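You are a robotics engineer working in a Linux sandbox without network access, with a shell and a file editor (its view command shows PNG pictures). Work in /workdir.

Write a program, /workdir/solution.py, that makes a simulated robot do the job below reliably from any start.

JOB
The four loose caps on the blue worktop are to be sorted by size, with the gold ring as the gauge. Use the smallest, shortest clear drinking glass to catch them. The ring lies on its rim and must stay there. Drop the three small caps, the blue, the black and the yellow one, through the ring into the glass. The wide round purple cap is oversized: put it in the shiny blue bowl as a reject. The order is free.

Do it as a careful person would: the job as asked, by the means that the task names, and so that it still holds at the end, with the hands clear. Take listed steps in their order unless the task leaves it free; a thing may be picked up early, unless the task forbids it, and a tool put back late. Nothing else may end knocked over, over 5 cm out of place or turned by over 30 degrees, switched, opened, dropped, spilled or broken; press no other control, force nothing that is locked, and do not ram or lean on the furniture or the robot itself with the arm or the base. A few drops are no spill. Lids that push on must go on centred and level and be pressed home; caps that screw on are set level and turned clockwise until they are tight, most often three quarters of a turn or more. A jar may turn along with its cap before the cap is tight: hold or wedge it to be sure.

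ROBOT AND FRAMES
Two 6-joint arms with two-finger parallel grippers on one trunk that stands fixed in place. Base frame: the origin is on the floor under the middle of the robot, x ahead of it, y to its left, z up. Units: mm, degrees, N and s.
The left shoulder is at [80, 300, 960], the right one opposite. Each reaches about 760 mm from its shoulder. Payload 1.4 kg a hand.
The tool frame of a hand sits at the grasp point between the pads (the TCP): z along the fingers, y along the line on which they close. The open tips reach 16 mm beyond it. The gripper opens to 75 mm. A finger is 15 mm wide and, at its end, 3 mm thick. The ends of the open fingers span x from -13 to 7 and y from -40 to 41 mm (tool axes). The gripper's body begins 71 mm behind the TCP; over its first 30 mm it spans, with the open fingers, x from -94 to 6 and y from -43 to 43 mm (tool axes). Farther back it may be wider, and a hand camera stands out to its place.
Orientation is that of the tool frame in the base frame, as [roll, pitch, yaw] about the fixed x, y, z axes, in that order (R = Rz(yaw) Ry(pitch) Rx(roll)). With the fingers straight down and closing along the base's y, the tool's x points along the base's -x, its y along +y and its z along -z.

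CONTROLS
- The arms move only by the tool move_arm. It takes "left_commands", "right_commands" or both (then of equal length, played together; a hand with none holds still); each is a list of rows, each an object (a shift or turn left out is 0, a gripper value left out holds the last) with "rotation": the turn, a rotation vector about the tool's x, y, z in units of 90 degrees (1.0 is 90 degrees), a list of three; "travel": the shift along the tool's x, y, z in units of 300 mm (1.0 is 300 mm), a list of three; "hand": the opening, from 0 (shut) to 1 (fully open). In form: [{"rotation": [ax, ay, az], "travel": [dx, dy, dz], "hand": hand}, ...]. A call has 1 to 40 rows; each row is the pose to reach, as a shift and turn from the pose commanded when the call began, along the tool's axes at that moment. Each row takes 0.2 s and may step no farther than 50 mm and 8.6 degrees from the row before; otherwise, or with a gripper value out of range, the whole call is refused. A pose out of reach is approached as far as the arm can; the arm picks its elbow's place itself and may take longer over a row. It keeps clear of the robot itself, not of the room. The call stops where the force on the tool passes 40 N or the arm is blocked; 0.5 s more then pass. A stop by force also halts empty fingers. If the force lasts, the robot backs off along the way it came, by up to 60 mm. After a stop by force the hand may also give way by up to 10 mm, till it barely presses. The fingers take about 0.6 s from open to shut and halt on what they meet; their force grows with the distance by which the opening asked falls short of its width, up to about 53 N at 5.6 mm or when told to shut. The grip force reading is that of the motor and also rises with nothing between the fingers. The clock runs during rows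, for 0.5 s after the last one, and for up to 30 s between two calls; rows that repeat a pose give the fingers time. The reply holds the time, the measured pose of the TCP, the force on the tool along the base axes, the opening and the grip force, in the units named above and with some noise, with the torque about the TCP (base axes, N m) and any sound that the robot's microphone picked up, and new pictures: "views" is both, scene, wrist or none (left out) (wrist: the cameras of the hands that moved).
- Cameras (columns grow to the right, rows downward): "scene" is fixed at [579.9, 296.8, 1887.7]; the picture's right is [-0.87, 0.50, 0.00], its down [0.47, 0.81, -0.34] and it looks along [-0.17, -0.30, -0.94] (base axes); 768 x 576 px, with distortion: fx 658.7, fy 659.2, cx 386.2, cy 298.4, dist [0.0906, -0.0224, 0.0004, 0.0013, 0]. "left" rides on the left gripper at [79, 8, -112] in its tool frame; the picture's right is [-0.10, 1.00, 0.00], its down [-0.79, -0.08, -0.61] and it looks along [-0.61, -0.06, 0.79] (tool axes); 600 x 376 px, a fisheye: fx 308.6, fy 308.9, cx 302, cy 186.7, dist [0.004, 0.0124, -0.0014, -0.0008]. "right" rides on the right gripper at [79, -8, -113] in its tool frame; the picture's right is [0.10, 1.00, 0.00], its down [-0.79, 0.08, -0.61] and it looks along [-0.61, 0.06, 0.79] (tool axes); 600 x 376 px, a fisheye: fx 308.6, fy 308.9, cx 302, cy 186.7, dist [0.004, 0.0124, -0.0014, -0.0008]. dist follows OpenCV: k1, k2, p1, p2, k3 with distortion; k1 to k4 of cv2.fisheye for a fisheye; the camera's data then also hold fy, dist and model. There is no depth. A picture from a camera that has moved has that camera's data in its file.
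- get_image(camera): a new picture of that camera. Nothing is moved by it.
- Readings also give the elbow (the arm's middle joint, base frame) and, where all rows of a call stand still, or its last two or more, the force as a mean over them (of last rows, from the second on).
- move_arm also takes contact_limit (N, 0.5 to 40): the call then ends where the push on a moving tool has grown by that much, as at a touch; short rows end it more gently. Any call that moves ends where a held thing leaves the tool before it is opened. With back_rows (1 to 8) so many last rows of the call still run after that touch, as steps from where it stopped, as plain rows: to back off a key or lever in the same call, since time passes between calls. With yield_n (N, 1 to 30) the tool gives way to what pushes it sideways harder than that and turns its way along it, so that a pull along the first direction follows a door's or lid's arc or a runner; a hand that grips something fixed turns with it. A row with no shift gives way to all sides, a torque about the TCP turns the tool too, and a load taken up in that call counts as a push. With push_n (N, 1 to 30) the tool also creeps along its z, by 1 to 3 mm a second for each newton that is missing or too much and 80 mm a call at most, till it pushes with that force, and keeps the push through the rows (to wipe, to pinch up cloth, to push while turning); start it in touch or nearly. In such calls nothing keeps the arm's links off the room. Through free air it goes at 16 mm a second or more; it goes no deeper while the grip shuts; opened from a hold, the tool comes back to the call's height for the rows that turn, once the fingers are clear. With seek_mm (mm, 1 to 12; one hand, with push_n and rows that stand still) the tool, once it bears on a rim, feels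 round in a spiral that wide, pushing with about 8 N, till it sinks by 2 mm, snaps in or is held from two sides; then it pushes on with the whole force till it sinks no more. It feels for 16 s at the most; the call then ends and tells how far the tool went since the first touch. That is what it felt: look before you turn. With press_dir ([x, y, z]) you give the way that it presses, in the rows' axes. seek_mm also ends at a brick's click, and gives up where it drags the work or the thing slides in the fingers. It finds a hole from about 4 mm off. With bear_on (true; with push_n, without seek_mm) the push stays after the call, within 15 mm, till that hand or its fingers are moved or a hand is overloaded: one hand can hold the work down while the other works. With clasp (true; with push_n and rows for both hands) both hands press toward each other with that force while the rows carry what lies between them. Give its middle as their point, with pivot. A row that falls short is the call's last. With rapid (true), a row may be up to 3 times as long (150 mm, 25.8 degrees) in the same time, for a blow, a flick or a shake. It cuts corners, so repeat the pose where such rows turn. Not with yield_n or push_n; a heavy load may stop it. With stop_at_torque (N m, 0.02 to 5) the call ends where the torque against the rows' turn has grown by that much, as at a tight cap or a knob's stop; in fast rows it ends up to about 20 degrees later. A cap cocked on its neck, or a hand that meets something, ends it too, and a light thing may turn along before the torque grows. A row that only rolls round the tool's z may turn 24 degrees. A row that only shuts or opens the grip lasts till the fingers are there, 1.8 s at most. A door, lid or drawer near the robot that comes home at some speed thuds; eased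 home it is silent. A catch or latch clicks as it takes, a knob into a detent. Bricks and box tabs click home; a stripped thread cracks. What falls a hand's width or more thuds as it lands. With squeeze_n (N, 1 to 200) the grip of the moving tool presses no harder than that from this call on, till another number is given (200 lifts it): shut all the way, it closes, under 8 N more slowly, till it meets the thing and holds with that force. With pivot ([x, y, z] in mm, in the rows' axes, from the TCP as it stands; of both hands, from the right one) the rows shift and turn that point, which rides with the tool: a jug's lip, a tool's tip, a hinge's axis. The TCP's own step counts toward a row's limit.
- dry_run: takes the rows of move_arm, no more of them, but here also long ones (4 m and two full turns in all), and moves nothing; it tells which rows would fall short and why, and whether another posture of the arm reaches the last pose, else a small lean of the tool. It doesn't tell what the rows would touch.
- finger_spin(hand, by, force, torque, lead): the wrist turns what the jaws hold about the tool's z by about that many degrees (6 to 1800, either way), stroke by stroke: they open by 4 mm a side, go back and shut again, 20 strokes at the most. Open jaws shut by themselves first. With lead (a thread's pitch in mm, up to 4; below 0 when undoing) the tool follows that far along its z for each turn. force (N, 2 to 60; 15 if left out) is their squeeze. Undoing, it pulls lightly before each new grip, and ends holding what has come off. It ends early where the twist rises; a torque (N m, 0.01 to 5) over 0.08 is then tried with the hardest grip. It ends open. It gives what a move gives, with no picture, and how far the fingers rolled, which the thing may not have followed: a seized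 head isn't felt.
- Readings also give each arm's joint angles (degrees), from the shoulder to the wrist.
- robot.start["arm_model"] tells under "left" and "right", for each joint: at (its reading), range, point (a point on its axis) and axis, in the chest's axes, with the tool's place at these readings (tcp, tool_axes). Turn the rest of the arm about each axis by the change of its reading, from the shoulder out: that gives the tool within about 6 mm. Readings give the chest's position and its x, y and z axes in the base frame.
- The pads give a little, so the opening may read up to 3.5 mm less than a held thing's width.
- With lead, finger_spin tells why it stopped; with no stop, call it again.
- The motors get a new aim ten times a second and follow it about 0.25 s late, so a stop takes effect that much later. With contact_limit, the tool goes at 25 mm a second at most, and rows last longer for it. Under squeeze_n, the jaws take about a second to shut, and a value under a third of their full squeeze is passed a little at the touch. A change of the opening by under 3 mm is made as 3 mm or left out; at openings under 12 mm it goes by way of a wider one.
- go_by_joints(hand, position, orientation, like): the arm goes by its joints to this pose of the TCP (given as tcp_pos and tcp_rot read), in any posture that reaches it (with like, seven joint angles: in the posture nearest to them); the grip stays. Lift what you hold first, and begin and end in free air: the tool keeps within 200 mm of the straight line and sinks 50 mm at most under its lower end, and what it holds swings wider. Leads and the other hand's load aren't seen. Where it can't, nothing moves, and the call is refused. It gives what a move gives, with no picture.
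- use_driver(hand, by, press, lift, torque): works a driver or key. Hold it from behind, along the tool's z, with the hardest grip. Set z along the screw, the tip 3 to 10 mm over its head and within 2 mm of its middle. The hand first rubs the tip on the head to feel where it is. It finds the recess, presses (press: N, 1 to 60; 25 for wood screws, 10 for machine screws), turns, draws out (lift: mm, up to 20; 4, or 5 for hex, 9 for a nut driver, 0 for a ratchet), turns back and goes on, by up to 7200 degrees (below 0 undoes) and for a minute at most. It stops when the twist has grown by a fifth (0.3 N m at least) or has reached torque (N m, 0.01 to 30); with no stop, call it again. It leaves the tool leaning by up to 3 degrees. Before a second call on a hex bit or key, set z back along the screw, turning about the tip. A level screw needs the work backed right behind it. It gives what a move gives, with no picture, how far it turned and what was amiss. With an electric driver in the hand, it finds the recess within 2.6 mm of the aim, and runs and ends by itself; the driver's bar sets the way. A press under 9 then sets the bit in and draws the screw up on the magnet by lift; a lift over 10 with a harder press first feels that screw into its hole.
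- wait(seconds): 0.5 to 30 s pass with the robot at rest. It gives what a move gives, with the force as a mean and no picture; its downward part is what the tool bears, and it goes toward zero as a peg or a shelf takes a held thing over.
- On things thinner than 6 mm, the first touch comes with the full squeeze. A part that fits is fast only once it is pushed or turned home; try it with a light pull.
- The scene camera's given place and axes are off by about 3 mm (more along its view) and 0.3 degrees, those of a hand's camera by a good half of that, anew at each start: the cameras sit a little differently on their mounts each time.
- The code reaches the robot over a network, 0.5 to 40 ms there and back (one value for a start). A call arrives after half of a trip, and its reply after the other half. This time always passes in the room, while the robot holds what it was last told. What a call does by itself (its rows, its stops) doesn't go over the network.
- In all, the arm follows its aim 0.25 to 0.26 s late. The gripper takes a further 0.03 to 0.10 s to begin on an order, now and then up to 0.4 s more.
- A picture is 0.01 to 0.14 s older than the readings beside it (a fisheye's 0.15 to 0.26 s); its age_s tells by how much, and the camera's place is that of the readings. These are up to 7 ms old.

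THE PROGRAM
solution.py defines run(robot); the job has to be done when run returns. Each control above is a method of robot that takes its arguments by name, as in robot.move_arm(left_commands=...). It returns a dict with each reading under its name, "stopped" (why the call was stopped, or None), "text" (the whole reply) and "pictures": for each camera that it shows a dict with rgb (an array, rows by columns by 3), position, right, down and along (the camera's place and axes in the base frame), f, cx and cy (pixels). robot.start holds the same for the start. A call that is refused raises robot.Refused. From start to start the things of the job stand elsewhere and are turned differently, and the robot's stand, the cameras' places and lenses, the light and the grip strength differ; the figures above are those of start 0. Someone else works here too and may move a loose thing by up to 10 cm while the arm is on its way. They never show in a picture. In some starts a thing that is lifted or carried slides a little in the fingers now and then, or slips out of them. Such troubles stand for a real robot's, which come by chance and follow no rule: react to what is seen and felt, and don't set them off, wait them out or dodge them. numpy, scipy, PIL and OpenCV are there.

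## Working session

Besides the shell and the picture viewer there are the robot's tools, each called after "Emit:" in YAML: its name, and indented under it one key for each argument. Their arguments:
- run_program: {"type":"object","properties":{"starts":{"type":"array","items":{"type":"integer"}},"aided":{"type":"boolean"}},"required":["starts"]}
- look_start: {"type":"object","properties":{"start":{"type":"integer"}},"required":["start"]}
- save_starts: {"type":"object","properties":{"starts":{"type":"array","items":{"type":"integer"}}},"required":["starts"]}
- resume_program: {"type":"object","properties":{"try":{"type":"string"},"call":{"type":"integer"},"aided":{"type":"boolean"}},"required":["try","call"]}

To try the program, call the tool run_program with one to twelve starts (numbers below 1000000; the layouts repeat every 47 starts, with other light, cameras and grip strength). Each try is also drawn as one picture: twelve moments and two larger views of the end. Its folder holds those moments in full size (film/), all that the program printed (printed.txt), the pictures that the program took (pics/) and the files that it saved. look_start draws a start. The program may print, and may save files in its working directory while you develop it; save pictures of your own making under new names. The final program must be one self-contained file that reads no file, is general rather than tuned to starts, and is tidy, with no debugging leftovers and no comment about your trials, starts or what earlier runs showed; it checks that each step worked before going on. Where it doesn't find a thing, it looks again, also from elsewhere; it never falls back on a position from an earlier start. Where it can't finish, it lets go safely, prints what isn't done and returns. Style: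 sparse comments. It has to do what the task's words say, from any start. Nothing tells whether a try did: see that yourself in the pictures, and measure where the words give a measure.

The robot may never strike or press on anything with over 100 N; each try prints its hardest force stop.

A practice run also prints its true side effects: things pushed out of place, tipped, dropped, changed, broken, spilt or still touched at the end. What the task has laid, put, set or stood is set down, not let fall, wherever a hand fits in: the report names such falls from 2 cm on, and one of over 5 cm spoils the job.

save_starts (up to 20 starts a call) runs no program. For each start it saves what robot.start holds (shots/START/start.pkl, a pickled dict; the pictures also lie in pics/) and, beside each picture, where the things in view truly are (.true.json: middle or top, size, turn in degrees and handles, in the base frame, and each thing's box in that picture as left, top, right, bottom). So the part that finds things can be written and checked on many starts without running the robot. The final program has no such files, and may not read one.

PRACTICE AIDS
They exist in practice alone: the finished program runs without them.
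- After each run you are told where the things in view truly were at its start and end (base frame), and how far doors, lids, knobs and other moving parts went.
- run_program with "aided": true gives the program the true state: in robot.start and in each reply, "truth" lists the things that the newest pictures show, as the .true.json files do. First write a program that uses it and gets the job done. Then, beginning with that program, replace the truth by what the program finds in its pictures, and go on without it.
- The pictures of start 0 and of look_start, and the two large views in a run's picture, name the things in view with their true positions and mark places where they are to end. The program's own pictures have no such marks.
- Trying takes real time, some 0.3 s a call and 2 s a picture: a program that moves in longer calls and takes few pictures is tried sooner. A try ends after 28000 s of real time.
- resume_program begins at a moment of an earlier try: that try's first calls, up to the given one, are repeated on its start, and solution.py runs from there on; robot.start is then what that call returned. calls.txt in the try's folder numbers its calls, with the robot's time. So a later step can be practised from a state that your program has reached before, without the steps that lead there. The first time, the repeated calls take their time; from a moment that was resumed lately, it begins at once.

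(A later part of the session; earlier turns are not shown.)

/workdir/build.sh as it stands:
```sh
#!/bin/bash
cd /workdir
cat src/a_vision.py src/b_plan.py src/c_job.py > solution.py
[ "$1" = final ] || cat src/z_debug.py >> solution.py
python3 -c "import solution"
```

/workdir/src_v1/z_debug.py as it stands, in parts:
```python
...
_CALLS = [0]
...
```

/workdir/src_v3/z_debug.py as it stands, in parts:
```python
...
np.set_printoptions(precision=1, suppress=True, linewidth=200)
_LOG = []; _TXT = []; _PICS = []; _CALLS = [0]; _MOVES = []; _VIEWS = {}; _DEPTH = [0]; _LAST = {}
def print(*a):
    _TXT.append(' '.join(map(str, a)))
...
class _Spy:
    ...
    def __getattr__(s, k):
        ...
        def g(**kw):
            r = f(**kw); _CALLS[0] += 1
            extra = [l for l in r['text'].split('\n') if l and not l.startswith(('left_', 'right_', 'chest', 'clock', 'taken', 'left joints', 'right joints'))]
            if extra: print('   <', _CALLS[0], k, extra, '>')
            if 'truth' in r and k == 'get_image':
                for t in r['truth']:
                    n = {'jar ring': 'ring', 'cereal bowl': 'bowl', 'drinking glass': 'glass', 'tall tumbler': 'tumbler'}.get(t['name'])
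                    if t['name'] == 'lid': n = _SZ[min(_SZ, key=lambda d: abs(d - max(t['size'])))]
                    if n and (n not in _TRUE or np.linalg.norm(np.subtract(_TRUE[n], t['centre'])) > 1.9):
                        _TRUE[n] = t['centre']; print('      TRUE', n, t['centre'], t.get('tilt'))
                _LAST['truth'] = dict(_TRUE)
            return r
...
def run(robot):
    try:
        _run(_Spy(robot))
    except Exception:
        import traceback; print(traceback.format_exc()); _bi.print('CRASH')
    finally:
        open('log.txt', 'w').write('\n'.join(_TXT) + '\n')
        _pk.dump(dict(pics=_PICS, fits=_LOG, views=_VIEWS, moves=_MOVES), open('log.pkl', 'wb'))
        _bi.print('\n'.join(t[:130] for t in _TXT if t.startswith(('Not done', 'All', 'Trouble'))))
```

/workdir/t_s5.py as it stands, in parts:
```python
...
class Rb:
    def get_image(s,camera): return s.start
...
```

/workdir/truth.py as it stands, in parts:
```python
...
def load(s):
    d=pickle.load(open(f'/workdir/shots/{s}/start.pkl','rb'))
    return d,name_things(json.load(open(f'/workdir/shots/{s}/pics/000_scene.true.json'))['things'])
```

View /workdir/v/a.png

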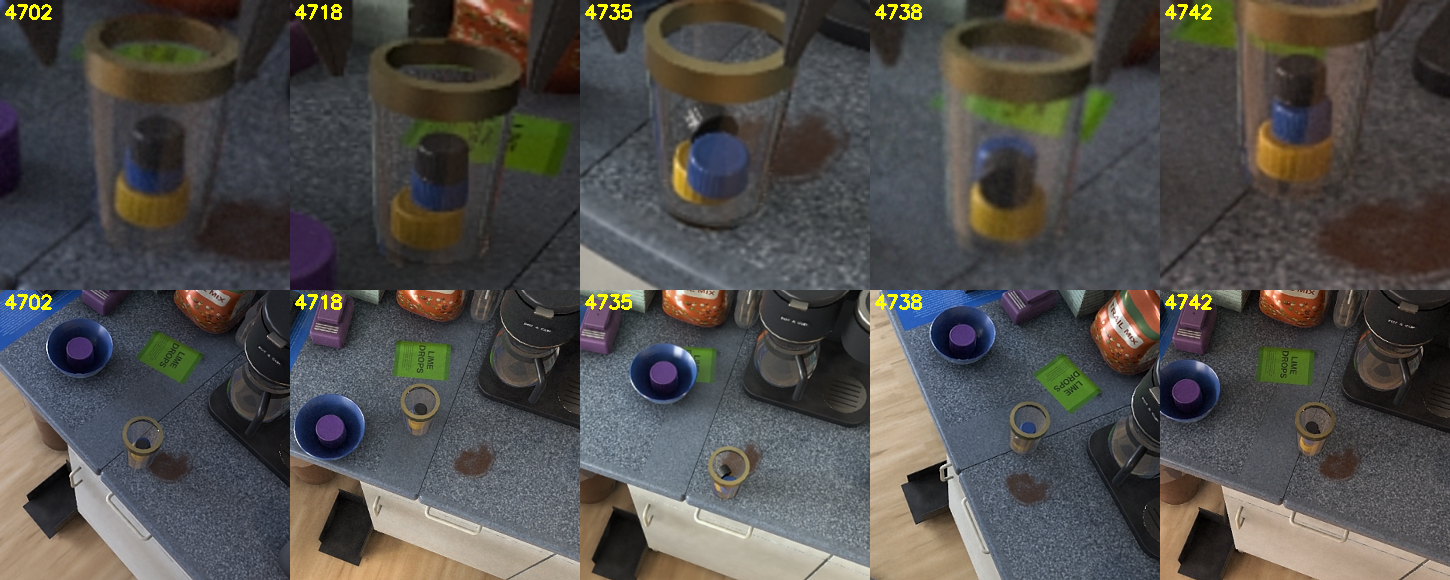

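Emit:
run_program:
  starts: [9411,9414,9422,9425,9432,9433,9436,9407,9413,9427]
  aided: false

```text
start 9411: the program ran to its end; ended at 181 s after 106 calls; force stops 0; side effects: none; picture: runs/027_start9411/film.png
truly, at the start (base frame, mm): lid middle [640.0, -140.0, 923.0], turned -180.0 degrees; glass top [612.0, -56.0, 921.0], turned -56.0 degrees; lid middle [560.0, -150.0, 923.0], turned -180.0 degrees; lid middle [590.0, -220.0, 923.0], turned -180.0 degrees; lid middle [550.0, 90.0, 934.0], turned -180.0 degrees; breakfast bowl top [644.0, 256.0, 920.0], turned -179.0 degrees; jar ring middle [612.0, -56.0, 1012.0], turned -56.0 degrees; cereal bowl middle [644.0, 256.0, 942.0], turned -179.0 degrees; jar gripper middle [620.0, -452.0, 927.0], turned -120.0 degrees; tall tumbler middle [650.0, -350.0, 994.0], turned -180.0 degrees; blue leaflet middle [680.0, 428.0, 914.0], its own corners [[850.0, 491.0, 914.0], [510.0, 490.0, 914.0], [510.0, 366.0, 914.0], [850.0, 366.0, 914.0]], 100% lying open; drinking glass middle [612.0, -56.0, 959.0], turned -56.0 degrees; cross screwdriver middle [550.0, -610.0, 929.0], turned -96.0 degrees; stapler arm middle [736.0, 425.0, 957.0], turned to -0.0 degrees (shut 0.0, open 6.0); narrow drawer middle [713.0, -461.0, 764.0], slid to 0.0 (shut 0.0, open 354.0); snack box middle [780.0, -342.0, 934.0], turned 180.0 degrees
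truly, at the end (base frame, mm): lid middle [616.0, -56.0, 948.0], turned 165.0 degrees; glass top [612.0, -56.0, 921.0], turned -56.0 degrees; lid middle [618.0, -53.0, 966.0], turned -176.0 degrees; lid middle [614.0, -56.0, 930.0], turned -165.0 degrees; lid middle [642.0, 255.0, 940.0], turned -160.0 degrees; breakfast bowl top [644.0, 256.0, 920.0], turned -179.0 degrees; jar ring middle [612.0, -56.0, 1012.0], turned -56.0 degrees; tall tumbler middle [650.0, -350.0, 994.0], turned -180.0 degrees; jar gripper middle [620.0, -452.0, 927.0], turned -120.0 degrees; cereal bowl middle [644.0, 256.0, 942.0], turned -179.0 degrees; cross screwdriver middle [550.0, -610.0, 929.0], turned -96.0 degrees; blue leaflet middle [680.0, 428.0, 914.0], its own corners [[850.0, 491.0, 914.0], [510.0, 490.0, 914.0], [510.0, 366.0, 914.0], [850.0, 366.0, 914.0]], 100% lying open; drinking glass middle [612.0, -56.0, 959.0], turned -56.0 degrees
truly, parts that move: stapler arm turns from 0 (shut) to 6 (open) degrees: -0 at the start, -0 to -0 on the way, -0 at the end; narrow drawer slides from 0 (shut) to 354 (open) mm: 0 at the start, 0 to 0 on the way, 0 at the end; wide drawer slides from 0 (shut) to 354 (open) mm: 0 at the start, 0 to 0 on the way, 0 at the end; coffee maker pod lid turns from 0 (shut) to 95 (open) degrees: -0 at the start, -0 to -0 on the way, -0 at the end; coffee maker filter lid turns from 0 (shut) to 95 (open) degrees: -0 at the start, -0 to -0 on the way, -0 at the end; air fryer heat dial turns from 0 (shut) to 270 (open) degrees: 0 at the start, 0 to 0 on the way, 0 at the end
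All four caps are sorted.

start 9414: the program ran to its end; ended at 184 s after 108 calls; force stops 0; side effects: none; picture: runs/027_start9414/film.png
truly, at the start (base frame, mm): lid middle [640.0, -140.0, 923.0], turned -180.0 degrees; glass top [596.0, -59.0, 921.0], turned 49.0 degrees; lid middle [560.0, -150.0, 923.0], turned -180.0 degrees; lid middle [590.0, -220.0, 923.0], turned -180.0 degrees; lid middle [550.0, 90.0, 934.0], turned -180.0 degrees; breakfast bowl top [700.0, 139.0, 920.0], turned -177.0 degrees; jar ring middle [596.0, -59.0, 1012.0], turned 49.0 degrees; jar gripper middle [620.0, -452.0, 927.0], turned -120.0 degrees; tall tumbler middle [650.0, -350.0, 994.0], turned -180.0 degrees; blue leaflet middle [680.0, 428.0, 914.0], its own corners [[850.0, 491.0, 914.0], [510.0, 490.0, 914.0], [510.0, 366.0, 914.0], [850.0, 366.0, 914.0]], 100% lying open; drinking glass middle [596.0, -59.0, 959.0], turned 49.0 degrees; cross screwdriver middle [550.0, -610.0, 929.0], turned -96.0 degrees; cereal bowl middle [700.0, 139.0, 942.0], turned -177.0 degrees; stapler arm middle [736.0, 425.0, 957.0], turned to -0.0 degrees (shut 0.0, open 6.0); narrow drawer middle [713.0, -461.0, 764.0], slid to 0.0 (shut 0.0, open 354.0); snack box middle [780.0, -342.0, 934.0], turned 180.0 degrees
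truly, at the end (base frame, mm): lid middle [594.0, -57.0, 948.0], turned 156.0 degrees; glass top [596.0, -59.0, 921.0], turned 49.0 degrees; lid middle [598.0, -56.0, 966.0], turned -176.0 degrees; lid middle [601.0, -55.0, 930.0], turned -162.0 degrees; lid middle [703.0, 139.0, 940.0], turned -171.0 degrees; breakfast bowl top [700.0, 139.0, 920.0], turned -177.0 degrees; jar ring middle [596.0, -59.0, 1012.0], turned 49.0 degrees; tall tumbler middle [650.0, -350.0, 994.0], turned -180.0 degrees; jar gripper middle [620.0, -452.0, 927.0], turned -120.0 degrees; cross screwdriver middle [550.0, -610.0, 929.0], turned -96.0 degrees; drinking glass middle [596.0, -59.0, 959.0], turned 49.0 degrees; blue leaflet middle [680.0, 428.0, 914.0], its own corners [[850.0, 491.0, 914.0], [510.0, 490.0, 914.0], [510.0, 366.0, 914.0], [850.0, 366.0, 914.0]], 100% lying open
truly, parts that move: stapler arm turns from 0 (shut) to 6 (open) degrees: -0 at the start, -0 to -0 on the way, -0 at the end; narrow drawer slides from 0 (shut) to 354 (open) mm: 0 at the start, 0 to 0 on the way, 0 at the end; wide drawer slides from 0 (shut) to 354 (open) mm: 0 at the start, 0 to 0 on the way, 0 at the end; coffee maker pod lid turns from 0 (shut) to 95 (open) degrees: -0 at the start, -0 to -0 on the way, -0 at the end; coffee maker filter lid turns from 0 (shut) to 95 (open) degrees: -0 at the start, -0 to -0 on the way, -0 at the end; air fryer heat dial turns from 0 (shut) to 270 (open) degrees: 0 at the start, 0 to 0 on the way, 0 at the end
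All four caps are sorted.

start 9422: the program ran to its end; ended at 182 s after 104 calls; force stops 0; side effects: none; picture: runs/027_start9422/film.png
truly, at the start (base frame, mm): lid middle [640.0, -140.0, 923.0], turned -180.0 degrees; glass top [583.0, -56.0, 921.0], turned 98.0 degrees; lid middle [560.0, -150.0, 923.0], turned -180.0 degrees; lid middle [590.0, -220.0, 923.0], turned -180.0 degrees; lid middle [550.0, 90.0, 934.0], turned -180.0 degrees; breakfast bowl top [688.0, 156.0, 920.0], turned -175.0 degrees; jar ring middle [583.0, -56.0, 1012.0], turned 98.0 degrees; jar gripper middle [620.0, -452.0, 927.0], turned -120.0 degrees; tall tumbler middle [650.0, -350.0, 994.0], turned -180.0 degrees; blue leaflet middle [680.0, 428.0, 914.0], its own corners [[850.0, 491.0, 914.0], [510.0, 490.0, 914.0], [510.0, 366.0, 914.0], [850.0, 366.0, 914.0]], 100% lying open; drinking glass middle [583.0, -56.0, 959.0], turned 98.0 degrees; cereal bowl middle [688.0, 156.0, 942.0], turned -175.0 degrees; cross screwdriver middle [550.0, -610.0, 929.0], turned -96.0 degrees; stapler arm middle [736.0, 425.0, 957.0], turned to -0.0 degrees (shut 0.0, open 6.0); narrow drawer middle [713.0, -461.0, 764.0], slid to 0.0 (shut 0.0, open 354.0); snack box middle [780.0, -342.0, 934.0], turned 180.0 degrees
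truly, at the end (base frame, mm): lid middle [585.0, -52.0, 948.0], turned 174.0 degrees; glass top [583.0, -56.0, 921.0], turned 98.0 degrees; lid middle [580.0, -57.0, 966.0], turned -172.0 degrees; lid middle [691.0, 156.0, 940.0], turned -169.0 degrees; breakfast bowl top [688.0, 156.0, 920.0], turned -175.0 degrees; jar ring middle [583.0, -56.0, 1012.0], turned 98.0 degrees; tall tumbler middle [650.0, -350.0, 994.0], turned -180.0 degrees; jar gripper middle [620.0, -452.0, 927.0], turned -120.0 degrees; cross screwdriver middle [550.0, -610.0, 929.0], turned -96.0 degrees; drinking glass middle [583.0, -56.0, 959.0], turned 98.0 degrees; blue leaflet middle [680.0, 428.0, 914.0], its own corners [[850.0, 491.0, 914.0], [510.0, 490.0, 914.0], [510.0, 366.0, 914.0], [850.0, 366.0, 914.0]], 100% lying open; cereal bowl middle [688.0, 156.0, 942.0], turned -175.0 degrees
truly, parts that move: stapler arm turns from 0 (shut) to 6 (open) degrees: -0 at the start, -0 to -0 on the way, -0 at the end; narrow drawer slides from 0 (shut) to 354 (open) mm: 0 at the start, 0 to 0 on the way, 0 at the end; wide drawer slides from 0 (shut) to 354 (open) mm: 0 at the start, 0 to 0 on the way, 0 at the end; coffee maker pod lid turns from 0 (shut) to 95 (open) degrees: -0 at the start, -0 to -0 on the way, -0 at the end; coffee maker filter lid turns from 0 (shut) to 95 (open) degrees: -0 at the start, -0 to -0 on the way, -0 at the end; air fryer heat dial turns from 0 (shut) to 270 (open) degrees: 0 at the start, 0 to 0 on the way, 0 at the end; air fryer basket slides from 0 (shut) to 180 (open) mm: 0 at the start, 0 to 0 on the way, 0 at the end
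All four caps are sorted.

start 9425: the program ran to its end; ended at 175 s after 105 calls; force stops 0; side effects: none; picture: runs/027_start9425/film.png
truly, at the start (base frame, mm): lid middle [640.0, -90.0, 923.0], turned -180.0 degrees; glass top [603.0, -6.0, 921.0], turned 2.0 degrees; lid middle [560.0, -100.0, 923.0], turned -180.0 degrees; lid middle [590.0, -170.0, 923.0], turned -180.0 degrees; lid middle [550.0, 140.0, 934.0], turned -180.0 degrees; breakfast bowl top [706.0, 212.0, 920.0], turned -13.0 degrees; jar ring middle [603.0, -6.0, 1012.0], turned 2.0 degrees; jar gripper middle [620.0, -402.0, 927.0], turned -120.0 degrees; tall tumbler middle [650.0, -300.0, 994.0], turned -180.0 degrees; cross screwdriver middle [550.0, -560.0, 929.0], turned -96.0 degrees; cereal bowl middle [706.0, 212.0, 942.0], turned -13.0 degrees; blue leaflet middle [680.0, 478.0, 914.0], its own corners [[850.0, 541.0, 914.0], [510.0, 540.0, 914.0], [510.0, 416.0, 914.0], [850.0, 416.0, 914.0]], 100% lying open; narrow drawer middle [713.0, -411.0, 764.0], slid to 0.0 (shut 0.0, open 354.0); drinking glass middle [603.0, -6.0, 959.0], turned 2.0 degrees; stapler arm middle [736.0, 475.0, 957.0], turned to -0.0 degrees (shut 0.0, open 6.0); snack box middle [780.0, -292.0, 934.0], turned 180.0 degrees
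truly, at the end (base frame, mm): lid middle [605.0, -3.0, 948.0], turned 163.0 degrees; glass top [603.0, -6.0, 921.0], turned 2.0 degrees; lid middle [606.0, -2.0, 966.0], turned -174.0 degrees; lid middle [608.0, -2.0, 930.0], turned -166.0 degrees; lid middle [708.0, 213.0, 940.0], turned -172.0 degrees; breakfast bowl top [706.0, 212.0, 920.0], turned -13.0 degrees; jar ring middle [603.0, -6.0, 1012.0], turned 2.0 degrees; cross screwdriver middle [550.0, -560.0, 929.0], turned -96.0 degrees; jar gripper middle [620.0, -402.0, 927.0], turned -120.0 degrees; tall tumbler middle [650.0, -300.0, 994.0], turned -180.0 degrees; cereal bowl middle [706.0, 212.0, 942.0], turned -13.0 degrees; blue leaflet middle [680.0, 478.0, 914.0], its own corners [[850.0, 541.0, 914.0], [510.0, 540.0, 914.0], [510.0, 416.0, 914.0], [850.0, 416.0, 914.0]], 100% lying open
truly, parts that move: narrow drawer slides from 0 (shut) to 354 (open) mm: 0 at the start, 0 to 0 on the way, 0 at the end; stapler arm turns from 0 (shut) to 6 (open) degrees: -0 at the start, -0 to -0 on the way, -0 at the end; wide drawer slides from 0 (shut) to 354 (open) mm: 0 at the start, 0 to 0 on the way, 0 at the end; air fryer heat dial turns from 0 (shut) to 270 (open) degrees: 0 at the start, 0 to 0 on the way, 0 at the end; coffee maker pod lid turns from 0 (shut) to 95 (open) degrees: -0 at the start, -0 to -0 on the way, -0 at the end; air fryer timer dial turns from 0 (shut) to 270 (open) degrees: 0 at the start, 0 to 0 on the way, 0 at the end; coffee maker filter lid turns from 0 (shut) to 95 (open) degrees: -0 at the start, -0 to -0 on the way, -0 at the end
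All four caps are sorted.

start 9432: the program ran to its end; ended at 188 s after 104 calls; force stops 0; side effects: none; picture: runs/027_start9432/film.png
truly, at the start (base frame, mm): lid middle [590.0, -190.0, 923.0], turned -180.0 degrees; glass top [526.0, -115.0, 921.0], turned 90.0 degrees; lid middle [510.0, -200.0, 923.0], turned -180.0 degrees; lid middle [540.0, -270.0, 923.0], turned -180.0 degrees; lid middle [500.0, 40.0, 934.0], turned -180.0 degrees; breakfast bowl top [568.0, 188.0, 920.0], turned 32.0 degrees; jar ring middle [526.0, -115.0, 1012.0], turned 90.0 degrees; cereal bowl middle [568.0, 188.0, 942.0], turned 32.0 degrees; drinking glass middle [526.0, -115.0, 959.0], turned 90.0 degrees; tall tumbler middle [600.0, -400.0, 994.0], turned -180.0 degrees; jar gripper middle [570.0, -502.0, 927.0], turned -120.0 degrees; blue leaflet middle [630.0, 378.0, 914.0], its own corners [[800.0, 441.0, 914.0], [460.0, 440.0, 914.0], [460.0, 316.0, 914.0], [800.0, 316.0, 914.0]], 100% lying open; stapler arm middle [686.0, 375.0, 957.0], turned to -0.0 degrees (shut 0.0, open 6.0); cross screwdriver middle [500.0, -660.0, 929.0], turned -96.0 degrees; wide drawer middle [661.0, -119.0, 761.0], slid to 0.0 (shut 0.0, open 354.0); stapler middle [700.0, 375.0, 935.0], turned -90.0 degrees
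truly, at the end (base frame, mm): lid middle [525.0, -116.0, 948.0], turned 158.0 degrees; glass top [526.0, -115.0, 921.0], turned 90.0 degrees; lid middle [526.0, -115.0, 966.0], turned -179.0 degrees; lid middle [524.0, -115.0, 930.0], turned -162.0 degrees; lid middle [569.0, 191.0, 940.0], turned -164.0 degrees; breakfast bowl top [568.0, 188.0, 920.0], turned 32.0 degrees; jar ring middle [526.0, -115.0, 1012.0], turned 90.0 degrees; tall tumbler middle [600.0, -400.0, 994.0], turned -180.0 degrees; drinking glass middle [526.0, -115.0, 959.0], turned 90.0 degrees; cereal bowl middle [568.0, 188.0, 942.0], turned 32.0 degrees; jar gripper middle [570.0, -502.0, 927.0], turned -120.0 degrees; blue leaflet middle [630.0, 378.0, 914.0], its own corners [[800.0, 441.0, 914.0], [460.0, 440.0, 914.0], [460.0, 316.0, 914.0], [800.0, 316.0, 914.0]], 100% lying open; cross screwdriver middle [500.0, -660.0, 929.0], turned -96.0 degrees; stapler arm middle [686.0, 375.0, 957.0], turned to -0.0 degrees (shut 0.0, open 6.0)
truly, parts that move: stapler arm turns from 0 (shut) to 6 (open) degrees: -0 at the start, -0 to -0 on the way, -0 at the end; wide drawer slides from 0 (shut) to 354 (open) mm: 0 at the start, 0 to 0 on the way, 0 at the end; narrow drawer slides from 0 (shut) to 354 (open) mm: 0 at the start, 0 to 0 on the way, 0 at the end; coffee maker pod lid turns from 0 (shut) to 95 (open) degrees: -0 at the start, -0 to -0 on the way, -0 at the end; air fryer heat dial turns from 0 (shut) to 270 (open) degrees: 0 at the start, 0 to 0 on the way, 0 at the end; coffee maker filter lid turns from 0 (shut) to 95 (open) degrees: -0 at the start, -0 to -0 on the way, -0 at the end
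All four caps are sorted.

start 9433: the program ran to its end; ended at 186 s after 105 calls; force stops 0; side effects: none; picture: runs/027_start9433/film.png
truly, at the start (base frame, mm): lid middle [590.0, -140.0, 923.0], turned -180.0 degrees; glass top [540.0, -54.0, 921.0], turned 87.0 degrees; lid middle [510.0, -150.0, 923.0], turned -180.0 degrees; lid middle [540.0, -220.0, 923.0], turned -180.0 degrees; lid middle [500.0, 90.0, 934.0], turned -180.0 degrees; breakfast bowl top [548.0, 266.0, 920.0], turned -129.0 degrees; jar ring middle [540.0, -54.0, 1012.0], turned 87.0 degrees; cereal bowl middle [548.0, 266.0, 942.0], turned -129.0 degrees; jar gripper middle [570.0, -452.0, 927.0], turned -120.0 degrees; tall tumbler middle [600.0, -350.0, 994.0], turned -180.0 degrees; drinking glass middle [540.0, -54.0, 959.0], turned 87.0 degrees; blue leaflet middle [630.0, 428.0, 914.0], its own corners [[800.0, 491.0, 914.0], [460.0, 490.0, 914.0], [460.0, 366.0, 914.0], [800.0, 366.0, 914.0]], 100% lying open; cross screwdriver middle [500.0, -610.0, 929.0], turned -96.0 degrees; stapler arm middle [686.0, 425.0, 957.0], turned to -0.0 degrees (shut 0.0, open 6.0); narrow drawer middle [663.0, -461.0, 764.0], slid to 0.0 (shut 0.0, open 354.0); snack box middle [730.0, -342.0, 934.0], turned 180.0 degrees
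truly, at the end (base frame, mm): lid middle [539.0, -54.0, 948.0], turned 177.0 degrees; glass top [540.0, -54.0, 921.0], turned 87.0 degrees; lid middle [539.0, -55.0, 966.0], turned -175.0 degrees; lid middle [547.0, 267.0, 940.0], turned -158.0 degrees; breakfast bowl top [548.0, 266.0, 920.0], turned -129.0 degrees; jar ring middle [540.0, -54.0, 1012.0], turned 87.0 degrees; cereal bowl middle [548.0, 266.0, 942.0], turned -129.0 degrees; tall tumbler middle [600.0, -350.0, 994.0], turned -180.0 degrees; jar gripper middle [570.0, -452.0, 927.0], turned -120.0 degrees; cross screwdriver middle [500.0, -610.0, 929.0], turned -96.0 degrees; blue leaflet middle [630.0, 428.0, 914.0], its own corners [[800.0, 491.0, 914.0], [460.0, 490.0, 914.0], [460.0, 366.0, 914.0], [800.0, 366.0, 914.0]], 100% lying open; drinking glass middle [540.0, -54.0, 959.0], turned 87.0 degrees; stapler arm middle [686.0, 425.0, 957.0], turned to -0.0 degrees (shut 0.0, open 6.0); air fryer heat dial middle [686.0, -494.0, 1189.0], turned to 0.0 degrees (shut 0.0, open 270.0)
truly, parts that move: stapler arm turns from 0 (shut) to 6 (open) degrees: -0 at the start, -0 to -0 on the way, -0 at the end; narrow drawer slides from 0 (shut) to 354 (open) mm: 0 at the start, 0 to 0 on the way, 0 at the end; wide drawer slides from 0 (shut) to 354 (open) mm: 0 at the start, 0 to 0 on the way, 0 at the end; coffee maker pod lid turns from 0 (shut) to 95 (open) degrees: -0 at the start, -0 to -0 on the way, -0 at the end; air fryer heat dial turns from 0 (shut) to 270 (open) degrees: 0 at the start, 0 to 0 on the way, 0 at the end; coffee maker filter lid turns from 0 (shut) to 95 (open) degrees: -0 at the start, -0 to -0 on the way, -0 at the end
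All four caps are sorted.

start 9436: the program ran to its end; ended at 178 s after 105 calls; force stops 0; side effects: none; picture: runs/027_start9436/film.png
truly, at the start (base frame, mm): lid middle [640.0, -140.0, 923.0], turned -180.0 degrees; glass top [593.0, -60.0, 921.0], turned -6.0 degrees; lid middle [560.0, -150.0, 923.0], turned -180.0 degrees; lid middle [590.0, -220.0, 923.0], turned -180.0 degrees; lid middle [550.0, 90.0, 934.0], turned -180.0 degrees; breakfast bowl top [605.0, 233.0, 920.0], turned 118.0 degrees; jar ring middle [593.0, -60.0, 1012.0], turned -6.0 degrees; cereal bowl middle [605.0, 233.0, 942.0], turned 118.0 degrees; jar gripper middle [620.0, -452.0, 927.0], turned -120.0 degrees; tall tumbler middle [650.0, -350.0, 994.0], turned -180.0 degrees; blue leaflet middle [680.0, 428.0, 914.0], its own corners [[850.0, 491.0, 914.0], [510.0, 490.0, 914.0], [510.0, 366.0, 914.0], [850.0, 366.0, 914.0]], 100% lying open; drinking glass middle [593.0, -60.0, 959.0], turned -6.0 degrees; cross screwdriver middle [550.0, -610.0, 929.0], turned -96.0 degrees; stapler arm middle [736.0, 425.0, 957.0], turned to -0.0 degrees (shut 0.0, open 6.0); narrow drawer middle [713.0, -461.0, 764.0], slid to 0.0 (shut 0.0, open 354.0); snack box middle [780.0, -342.0, 934.0], turned 180.0 degrees
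truly, at the end (base frame, mm): lid middle [582.0, -66.0, 948.0], turned 154.0 degrees; glass top [593.0, -60.0, 921.0], turned -6.0 degrees; lid middle [604.0, -52.0, 953.0], turned 117.0 degrees; lid middle [599.0, -60.0, 930.0], turned -165.0 degrees; lid middle [604.0, 232.0, 940.0], turned -164.0 degrees; breakfast bowl top [605.0, 233.0, 920.0], turned 118.0 degrees; jar ring middle [593.0, -60.0, 1012.0], turned -6.0 degrees; cereal bowl middle [605.0, 233.0, 942.0], turned 118.0 degrees; tall tumbler middle [650.0, -350.0, 994.0], turned -180.0 degrees; jar gripper middle [620.0, -452.0, 927.0], turned -120.0 degrees; cross screwdriver middle [550.0, -610.0, 929.0], turned -96.0 degrees; drinking glass middle [593.0, -60.0, 959.0], turned -6.0 degrees; blue leaflet middle [680.0, 428.0, 914.0], its own corners [[850.0, 491.0, 914.0], [510.0, 490.0, 914.0], [510.0, 366.0, 914.0], [850.0, 366.0, 914.0]], 100% lying open
truly, parts that move: stapler arm turns from 0 (shut) to 6 (open) degrees: -0 at the start, -0 to -0 on the way, -0 at the end; narrow drawer slides from 0 (shut) to 354 (open) mm: 0 at the start, 0 to 0 on the way, 0 at the end; wide drawer slides from 0 (shut) to 354 (open) mm: 0 at the start, 0 to 0 on the way, 0 at the end; air fryer heat dial turns from 0 (shut) to 270 (open) degrees: 0 at the start, 0 to 0 on the way, 0 at the end; coffee maker pod lid turns from 0 (shut) to 95 (open) degrees: -0 at the start, -0 to -0 on the way, -0 at the end; coffee maker filter lid turns from 0 (shut) to 95 (open) degrees: -0 at the start, -0 to -0 on the way, -0 at the end
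All four caps are sorted.

start 9407: the program ran to its end; ended at 194 s after 113 calls; force stops 0; side effects: none; picture: runs/027_start9407/film.png
truly, at the start (base frame, mm): lid middle [640.0, -140.0, 923.0], turned -180.0 degrees; glass top [524.0, -26.0, 921.0], turned 129.0 degrees; lid middle [560.0, -150.0, 923.0], turned -180.0 degrees; lid middle [590.0, -220.0, 923.0], turned -180.0 degrees; lid middle [550.0, 90.0, 934.0], turned -180.0 degrees; breakfast bowl top [587.0, 268.0, 920.0], turned -173.0 degrees; jar ring middle [524.0, -26.0, 1012.0], turned 129.0 degrees; cereal bowl middle [587.0, 268.0, 942.0], turned -173.0 degrees; jar gripper middle [620.0, -452.0, 927.0], turned -120.0 degrees; tall tumbler middle [650.0, -350.0, 994.0], turned -180.0 degrees; drinking glass middle [524.0, -26.0, 959.0], turned 129.0 degrees; blue leaflet middle [680.0, 428.0, 914.0], its own corners [[850.0, 491.0, 914.0], [510.0, 490.0, 914.0], [510.0, 366.0, 914.0], [850.0, 366.0, 914.0]], 100% lying open; cross screwdriver middle [550.0, -610.0, 929.0], turned -96.0 degrees; stapler arm middle [736.0, 425.0, 957.0], turned to -0.0 degrees (shut 0.0, open 6.0); narrow drawer middle [713.0, -461.0, 764.0], slid to 0.0 (shut 0.0, open 354.0); snack box middle [780.0, -342.0, 934.0], turned 180.0 degrees
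truly, at the end (base frame, mm): lid middle [527.0, -25.0, 948.0], turned -173.0 degrees; glass top [524.0, -26.0, 921.0], turned 129.0 degrees; lid middle [526.0, -22.0, 966.0], turned -166.0 degrees; lid middle [587.0, 270.0, 940.0], turned -157.0 degrees; breakfast bowl top [587.0, 268.0, 920.0], turned -173.0 degrees; jar ring middle [524.0, -26.0, 1012.0], turned 129.0 degrees; cereal bowl middle [587.0, 268.0, 942.0], turned -173.0 degrees; tall tumbler middle [650.0, -350.0, 994.0], turned -180.0 degrees; jar gripper middle [620.0, -452.0, 927.0], turned -120.0 degrees; drinking glass middle [524.0, -26.0, 959.0], turned 129.0 degrees; cross screwdriver middle [550.0, -610.0, 929.0], turned -96.0 degrees; blue leaflet middle [680.0, 428.0, 914.0], its own corners [[850.0, 491.0, 914.0], [510.0, 490.0, 914.0], [510.0, 366.0, 914.0], [850.0, 366.0, 914.0]], 100% lying open
truly, parts that move: stapler arm turns from 0 (shut) to 6 (open) degrees: -0 at the start, -0 to -0 on the way, -0 at the end; narrow drawer slides from 0 (shut) to 354 (open) mm: 0 at the start, 0 to 0 on the way, 0 at the end; wide drawer slides from 0 (shut) to 354 (open) mm: 0 at the start, 0 to 0 on the way, 0 at the end; coffee maker pod lid turns from 0 (shut) to 95 (open) degrees: -0 at the start, -0 to -0 on the way, -0 at the end; coffee maker filter lid turns from 0 (shut) to 95 (open) degrees: -0 at the start, -0 to -0 on the way, -0 at the end; air fryer heat dial turns from 0 (shut) to 270 (open) degrees: 0 at the start, 0 to 0 on the way, 0 at the end
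All four caps are sorted.

start 9413: the program ran to its end; ended at 261 s after 149 calls; force stops 5, the hardest at 40 N; side effects: none; picture: runs/027_start9413/film.png
truly, at the start (base frame, mm): lid middle [640.0, -140.0, 923.0], turned -180.0 degrees; glass top [524.0, -25.0, 921.0], turned -148.0 degrees; lid middle [560.0, -150.0, 923.0], turned -180.0 degrees; lid middle [590.0, -220.0, 923.0], turned -180.0 degrees; lid middle [550.0, 90.0, 934.0], turned -180.0 degrees; breakfast bowl top [698.0, 120.0, 920.0], turned 88.0 degrees; jar ring middle [524.0, -25.0, 1012.0], turned -148.0 degrees; jar gripper middle [620.0, -452.0, 927.0], turned -120.0 degrees; tall tumbler middle [650.0, -350.0, 994.0], turned -180.0 degrees; blue leaflet middle [680.0, 428.0, 914.0], its own corners [[850.0, 491.0, 914.0], [510.0, 490.0, 914.0], [510.0, 366.0, 914.0], [850.0, 366.0, 914.0]], 100% lying open; drinking glass middle [524.0, -25.0, 959.0], turned -148.0 degrees; cross screwdriver middle [550.0, -610.0, 929.0], turned -96.0 degrees; cereal bowl middle [698.0, 120.0, 942.0], turned 88.0 degrees; stapler arm middle [736.0, 425.0, 957.0], turned to -0.0 degrees (shut 0.0, open 6.0); narrow drawer middle [713.0, -461.0, 764.0], slid to 0.0 (shut 0.0, open 354.0); snack box middle [780.0, -342.0, 934.0], turned 180.0 degrees
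truly, at the end (base frame, mm): lid middle [523.0, -28.0, 948.0], turned -165.0 degrees; glass top [524.0, -25.0, 921.0], turned -148.0 degrees; lid middle [523.0, -28.0, 966.0], turned -166.0 degrees; lid middle [525.0, -25.0, 930.0], turned -158.0 degrees; lid middle [668.0, 130.0, 940.0], turned -171.0 degrees; breakfast bowl top [668.0, 128.0, 920.0], turned 90.0 degrees; jar ring middle [524.0, -25.0, 1012.0], turned -148.0 degrees; tall tumbler middle [650.0, -350.0, 994.0], turned -180.0 degrees; jar gripper middle [620.0, -452.0, 927.0], turned -120.0 degrees; cross screwdriver middle [550.0, -610.0, 929.0], turned -96.0 degrees; drinking glass middle [524.0, -25.0, 959.0], turned -148.0 degrees; blue leaflet middle [680.0, 428.0, 914.0], its own corners [[850.0, 491.0, 914.0], [510.0, 490.0, 914.0], [510.0, 366.0, 914.0], [850.0, 366.0, 914.0]], 100% lying open; cereal bowl middle [668.0, 128.0, 942.0], turned 90.0 degrees
truly, parts that move: stapler arm turns from 0 (shut) to 6 (open) degrees: -0 at the start, -0 to -0 on the way, -0 at the end; narrow drawer slides from 0 (shut) to 354 (open) mm: 0 at the start, 0 to 0 on the way, 0 at the end; wide drawer slides from 0 (shut) to 354 (open) mm: 0 at the start, 0 to 0 on the way, 0 at the end; coffee maker pod lid turns from 0 (shut) to 95 (open) degrees: -0 at the start, -0 to -0 on the way, -0 at the end; coffee maker filter lid turns from 0 (shut) to 95 (open) degrees: -0 at the start, -0 to -0 on the way, -0 at the end; air fryer heat dial turns from 0 (shut) to 270 (open) degrees: 0 at the start, 0 to 0 on the way, 0 at the end
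Trouble with the purple cap: stopped in row 2 (left hand): the force on the tool passed its limit at 40 N (the readings are from after the stop); the commanded pose is now the measured one
Trouble with the purple cap: stopped in row 3 (left hand): the force on the tool passed its limit at 40 N (the readings are from after the stop); the commanded pose is now the measured one
Trouble with the left arm: stopped in row 3 (left hand): the force on the tool passed its limit at 40 N (the readings are from after the stop); the commanded pose is now the measured one
Trouble with the left arm: stopped in row 3 (left hand): the force on the tool passed its limit at 40 N (the readings are from after the stop); the commanded pose is now the measured one
Trouble with the left arm: stopped in row 3 (left hand): the force on the tool passed its limit at 40 N (the readings are from after the stop); the commanded pose is now the measured one
Trouble with the purple cap: it does not show in its place
All four caps are sorted.

start 9427: the program ran to its end; ended at 190 s after 111 calls; force stops 0; side effects: none; picture: runs/027_start9427/film.png
truly, at the start (base frame, mm): lid middle [640.0, -140.0, 923.0], turned -180.0 degrees; glass top [563.0, 0.0, 921.0], turned -152.0 degrees; lid middle [560.0, -150.0, 923.0], turned -180.0 degrees; lid middle [590.0, -220.0, 923.0], turned -180.0 degrees; lid middle [550.0, 90.0, 934.0], turned -180.0 degrees; breakfast bowl top [570.0, 264.0, 920.0], turned 42.0 degrees; jar ring middle [563.0, 0.0, 1012.0], turned -152.0 degrees; cereal bowl middle [570.0, 264.0, 942.0], turned 42.0 degrees; jar gripper middle [620.0, -452.0, 927.0], turned -120.0 degrees; tall tumbler middle [650.0, -350.0, 994.0], turned -180.0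 degrees; blue leaflet middle [680.0, 428.0, 914.0], its own corners [[850.0, 491.0, 914.0], [510.0, 490.0, 914.0], [510.0, 366.0, 914.0], [850.0, 366.0, 914.0]], 100% lying open; cross screwdriver middle [550.0, -610.0, 929.0], turned -96.0 degrees; drinking glass middle [563.0, 0.0, 959.0], turned -152.0 degrees; stapler arm middle [736.0, 425.0, 957.0], turned to -0.0 degrees (shut 0.0, open 6.0); narrow drawer middle [713.0, -461.0, 764.0], slid to 0.0 (shut 0.0, open 354.0); snack box middle [780.0, -342.0, 934.0], turned 180.0 degrees
truly, at the end (base frame, mm): lid middle [566.0, 1.0, 948.0], turned -170.0 degrees; glass top [563.0, 0.0, 921.0], turned -152.0 degrees; lid middle [575.0, 8.0, 966.0], turned -174.0 degrees; lid middle [563.0, -4.0, 930.0], turned -157.0 degrees; lid middle [569.0, 264.0, 940.0], turned -154.0 degrees; breakfast bowl top [570.0, 264.0, 920.0], turned 42.0 degrees; jar ring middle [563.0, 0.0, 1012.0], turned -152.0 degrees; cereal bowl middle [570.0, 264.0, 942.0], turned 42.0 degrees; tall tumbler middle [650.0, -350.0, 994.0], turned -180.0 degrees; jar gripper middle [620.0, -452.0, 927.0], turned -120.0 degrees; cross screwdriver middle [550.0, -610.0, 929.0], turned -96.0 degrees; blue leaflet middle [680.0, 428.0, 914.0], its own corners [[850.0, 491.0, 914.0], [510.0, 490.0, 914.0], [510.0, 366.0, 914.0], [850.0, 366.0, 914.0]], 100% lying open; drinking glass middle [563.0, 0.0, 959.0], turned -152.0 degrees
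truly, parts that move: stapler arm turns from 0 (shut) to 6 (open) degrees: -0 at the start, -0 to -0 on the way, -0 at the end; narrow drawer slides from 0 (shut) to 354 (open) mm: 0 at the start, 0 to 0 on the way, 0 at the end; wide drawer slides from 0 (shut) to 354 (open) mm: 0 at the start, 0 to 0 on the way, 0 at the end; coffee maker pod lid turns from 0 (shut) to 95 (open) degrees: -0 at the start, -0 to -0 on the way, -0 at the end; air fryer heat dial turns from 0 (shut) to 270 (open) degrees: 0 at the start, 0 to 0 on the way, 0 at the end; coffee maker filter lid turns from 0 (shut) to 95 (open) degrees: -0 at the start, -0 to -0 on the way, -0 at the end
All four caps are sorted.
```

```bash
cd /workdir/runs/027_start9413 && sed -n '84,150p' calls.txt | cut -c1-200; ls pics | grep png | tail -16 | tr '\n' ' '
```

```text
84 147.3 s move_arm
85 148.8 s move_arm
86 149.7 s move_arm
87 152.0 s move_arm
88 153.4 s move_arm
89 154.9 s move_arm
90 156.2 s move_arm
91 156.2 s get_image
92 161.6 s move_arm
93 161.6 s get_image
94 164.0 s move_arm
95 164.8 s move_arm
96 166.8 s wait
97 168.2 s move_arm
98 170.2 s wait
99 171.6 s move_arm
100 173.6 s wait
101 174.6 s move_arm
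102 176.6 s wait
103 177.9 s move_arm
104 179.9 s wait
105 179.9 s get_image
106 181.9 s move_arm
107 181.9 s get_image
108 189.0 s move_arm
109 189.0 s get_image
110 193.2 s move_arm
111 193.2 s get_image
112 197.6 s move_arm
113 197.6 s get_image
114 201.2 s move_arm
115 201.2 s get_image
116 205.2 s move_arm
117 205.2 s get_image
118 209.6 s move_arm
119 211.1 s move_arm
120 212.6 s move_arm
121 213.5 s move_arm
122 215.0 s move_arm
123 217.5 s move_arm
124 219.6 s move_arm
125 220.4 s go_by_joints
126 220.4 s get_image
127 222.6 s move_arm
128 222.6 s get_image
129 227.9 s move_arm
130 227.9 s get_image
131 231.0 s move_arm
132 232.5 s move_arm
133 234.0 s move_arm
134 236.5 s move_arm
135 237.8 s move_arm
136 239.3 s move_arm
137 240.7 s move_arm
138 240.7 s get_image
139 245.2 s move_arm
140 245.2 s get_image
141 248.0 s move_arm
142 249.7 s move_arm
143 251.2 s move_arm
144 254.1 s move_arm
145 255.9 s move_arm
146 255.9 s get_image
147 260.0 s move_arm
148 260.7 s go_by_joints
149 260.7 s get_image
113_left.png 116_left.png 130_scene.png 132_left.png 134_left.png 137_left.png 139_left.png 141_left.png 144_left.png 154_scene.png 156_left.png 158_left.png 167_left.png 170_left.png 176_left.png 180_scene.png 
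```

View /workdir/runs/027_start9413/film.png

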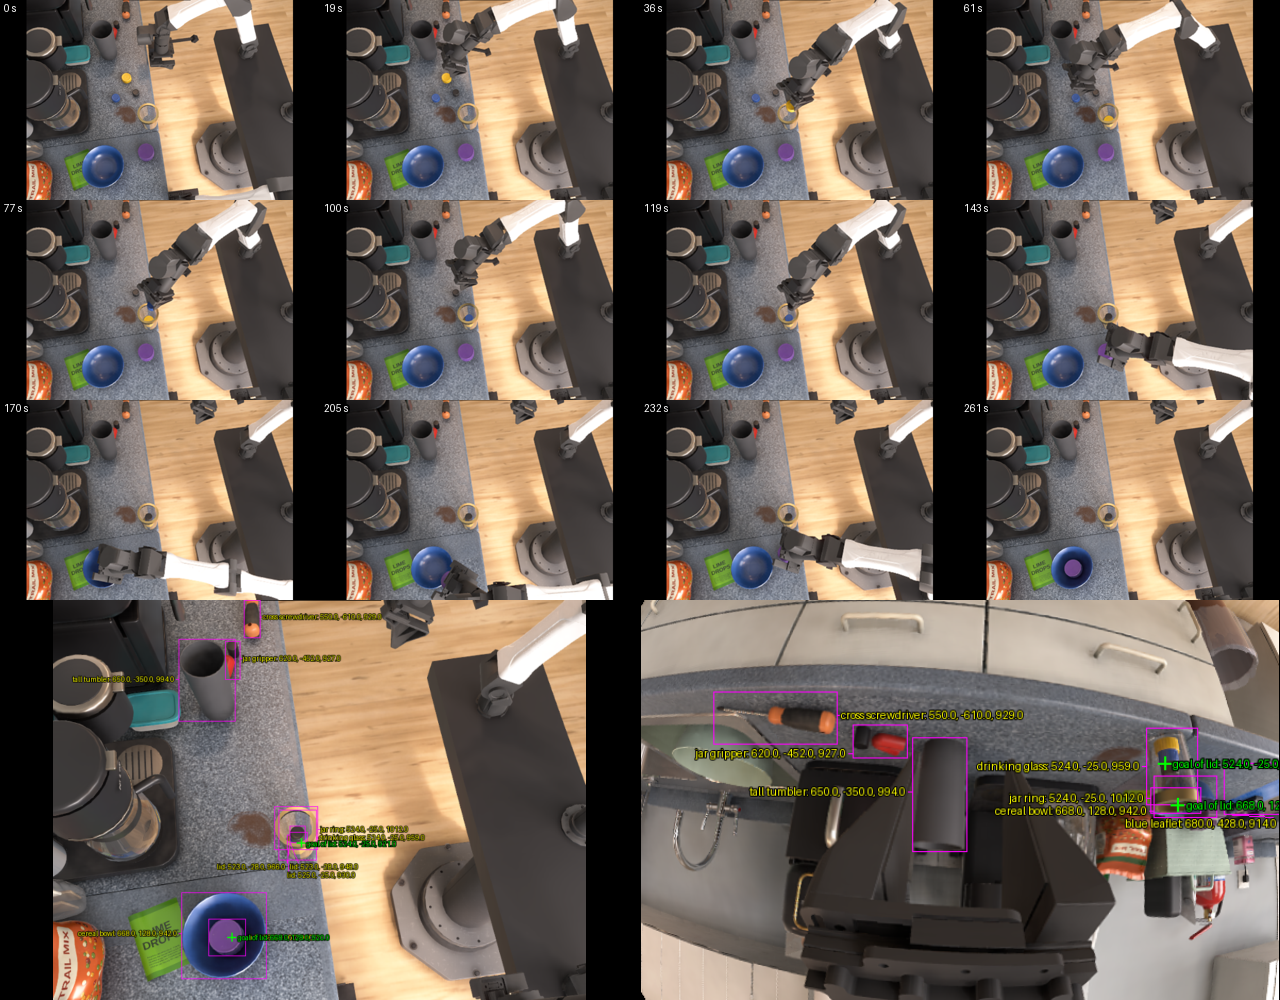

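```bash
cd /workdir && python3 - <<'E'
p='src/z_debug.py'; s=open(p).read()
a="            if extra: print("
b='''            for h in ('left', 'right'):
                if h + '_commands' in kw or (k == 'wait' and h == 'left'):
                    _RAW.append((_CALLS[0], h, kw.get(h + '_commands', [None])[-1], r[h + '_tcp_pos'], r[h + '_tcp_rot'], r[h + '_contact_force'], r[h + '_wrist_torque'], r[h + '_joint angles'], r['stopped']))
'''
s=s.replace(a,b+a).replace("_LOG = [];","_RAW = []; _LOG = [];").replace("moves=_MOVES)","moves=_MOVES, raw=_RAW)")
open(p,'w').write(s)
E
./build.sh
```

```text
(no output)
```

Emit:
run_program:
  starts: [9413]
  aided: true

```text
start 9413: the program ran to its end; ended at 181 s after 107 calls; force stops 0; side effects: none; picture: runs/028_start9413/film.png
truly, at the start (base frame, mm): lid middle [640.0, -140.0, 923.0], turned -180.0 degrees; glass top [524.0, -25.0, 921.0], turned -148.0 degrees; lid middle [560.0, -150.0, 923.0], turned -180.0 degrees; lid middle [590.0, -220.0, 923.0], turned -180.0 degrees; lid middle [550.0, 90.0, 934.0], turned -180.0 degrees; breakfast bowl top [698.0, 120.0, 920.0], turned 88.0 degrees; jar ring middle [524.0, -25.0, 1012.0], turned -148.0 degrees; jar gripper middle [620.0, -452.0, 927.0], turned -120.0 degrees; tall tumbler middle [650.0, -350.0, 994.0], turned -180.0 degrees; blue leaflet middle [680.0, 428.0, 914.0], its own corners [[850.0, 491.0, 914.0], [510.0, 490.0, 914.0], [510.0, 366.0, 914.0], [850.0, 366.0, 914.0]], 100% lying open; drinking glass middle [524.0, -25.0, 959.0], turned -148.0 degrees; cross screwdriver middle [550.0, -610.0, 929.0], turned -96.0 degrees; cereal bowl middle [698.0, 120.0, 942.0], turned 88.0 degrees; stapler arm middle [736.0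, 425.0, 957.0], turned to -0.0 degrees (shut 0.0, open 6.0); narrow drawer middle [713.0, -461.0, 764.0], slid to 0.0 (shut 0.0, open 354.0); snack box middle [780.0, -342.0, 934.0], turned 180.0 degrees
truly, at the end (base frame, mm): lid middle [524.0, -26.0, 948.0], turned -165.0 degrees; glass top [524.0, -25.0, 921.0], turned -148.0 degrees; lid middle [524.0, -25.0, 966.0], turned -166.0 degrees; lid middle [696.0, 124.0, 940.0], turned -172.0 degrees; breakfast bowl top [698.0, 120.0, 920.0], turned 88.0 degrees; jar ring middle [524.0, -25.0, 1012.0], turned -148.0 degrees; tall tumbler middle [650.0, -350.0, 994.0], turned -180.0 degrees; jar gripper middle [620.0, -452.0, 927.0], turned -120.0 degrees; cross screwdriver middle [550.0, -610.0, 929.0], turned -96.0 degrees; drinking glass middle [524.0, -25.0, 959.0], turned -148.0 degrees; blue leaflet middle [680.0, 428.0, 914.0], its own corners [[850.0, 491.0, 914.0], [510.0, 490.0, 914.0], [510.0, 366.0, 914.0], [850.0, 366.0, 914.0]], 100% lying open
truly, parts that move: stapler arm turns from 0 (shut) to 6 (open) degrees: -0 at the start, -0 to -0 on the way, -0 at the end; narrow drawer slides from 0 (shut) to 354 (open) mm: 0 at the start, 0 to 0 on the way, 0 at the end; wide drawer slides from 0 (shut) to 354 (open) mm: 0 at the start, 0 to 0 on the way, 0 at the end; coffee maker pod lid turns from 0 (shut) to 95 (open) degrees: -0 at the start, -0 to -0 on the way, -0 at the end; coffee maker filter lid turns from 0 (shut) to 95 (open) degrees: -0 at the start, -0 to -0 on the way, -0 at the end; air fryer heat dial turns from 0 (shut) to 270 (open) degrees: 0 at the start, 0 to 0 on the way, 0 at the end
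All four caps are sorted.
```

```bash
cd /workdir && python3 - <<'E'
import pickle,numpy as np
L=pickle.load(open('runs/028_start9413/log.pkl','rb'))
for r in L['raw'][-12:-3]: print(r[0],r[3],r[4],'F',r[5],'J',r[7])
E
tail -12 runs/028_start9413/log.txt | cut -c1-120
cat > solution.py <<'E'
import pickle
def show(t,r): print(t,r['stopped'],*[r['left_'+k] for k in ('tcp_pos','tcp_rot','contact_force','wrist_torque','joint angles')])
def run(robot):
    show('start',robot.start)
    r=robot.wait(seconds=1); show('wait',r)
    a=robot.get_image(camera='left'); b=robot.get_image(camera='scene'); pickle.dump((r,a,b),open('r.pkl','wb'))
    print([(t['name'],t['centre'],t.get('tilt')) for t in a['truth'] if t['name']=='cereal bowl' or t['name']=='lid' and t['size'][0]>50])
E
```

```text
92 [680.4, 122.8, 1037.2] [-177.1, 58.2, 167.7] F [-6.2, 1.7, -0.9] J [15.8, 49.9, 0.0, 37.6, 34.3, 90.1, 1.8]
94 [687.7, 122.4, 995.5] [-177.4, 54.8, 167.6] F [-12.7, 3.9, -3.6] J [15.7, 54.8, 0.0, 35.8, 34.6, 90.1, 1.9]
95 [686.6, 122.9, 975.2] [-177.6, 53.1, 167.4] F [4.6, -1.0, 1.2] J [15.7, 55.2, 0.0, 38.6, 33.1, 90.0, 1.9]
96 [685.6, 124.4, 985.4] [-178.1, 54.5, 167.3] F [-0.3, -0.5, -1.2] J [15.7, 53.1, 0.0, 41.0, 31.4, 90.6, 1.8]
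97 [688.8, 123.1, 990.5] [-178.0, 55.6, 167.4] F [1.7, 0.5, 1.0] J [15.7, 53.1, 0.0, 40.6, 30.6, 90.6, 1.8]
98 [688.1, 122.9, 981.9] [-178.0, 55.0, 167.4] F [3.6, -1.8, 1.2] J [15.7, 53.4, 0.0, 41.7, 30.0, 90.5, 1.8]
99 [687.3, 122.6, 982.5] [-177.4, 54.7, 167.4] F [-8.3, 1.2, -2.5] J [15.7, 53.4, 0.0, 41.3, 30.6, 89.9, 1.8]
100 [687.1, 122.0, 975.3] [-177.5, 53.9, 167.6] F [-11.2, 4.3, -1.4] J [15.8, 54.2, 0.0, 41.1, 30.8, 90.3, 2.0]
101 [687.8, 122.7, 977.1] [-177.5, 54.1, 167.7] F [-9.2, 2.4, -2.6] J [15.7, 54.3, 0.0, 40.4, 31.2, 90.2, 2.0]
  plan (50, 16, array([0. , 0. , 0.8]))
      TRUE purple [690.0, 122.0, 1004.0] 7
pic 25 call 93 left  n=242 off [  5.3   2.6 -19.5] at [ 686.  125. 1018.] tilt 54 w 56.8
  fit bowl [-0.2 -0.1 -0.1] s=0.70
  fit purple [ 0.6 -0.2 -1.5] s=0.50
  settled [-0.3  1.1 -4.1] call 96
  settled [-0.7 -0.7 -1.7] call 100
      TRUE purple [696.0, 124.0, 940.0] 0
pic 26 call 104 left  n=481 off [  5.1   4.7 -13.2] at [ 532.  172. 1101.] tilt 38 w 69.7
  inside purple 0.9
pic 27 call 107 scene
All four caps are sorted.
```

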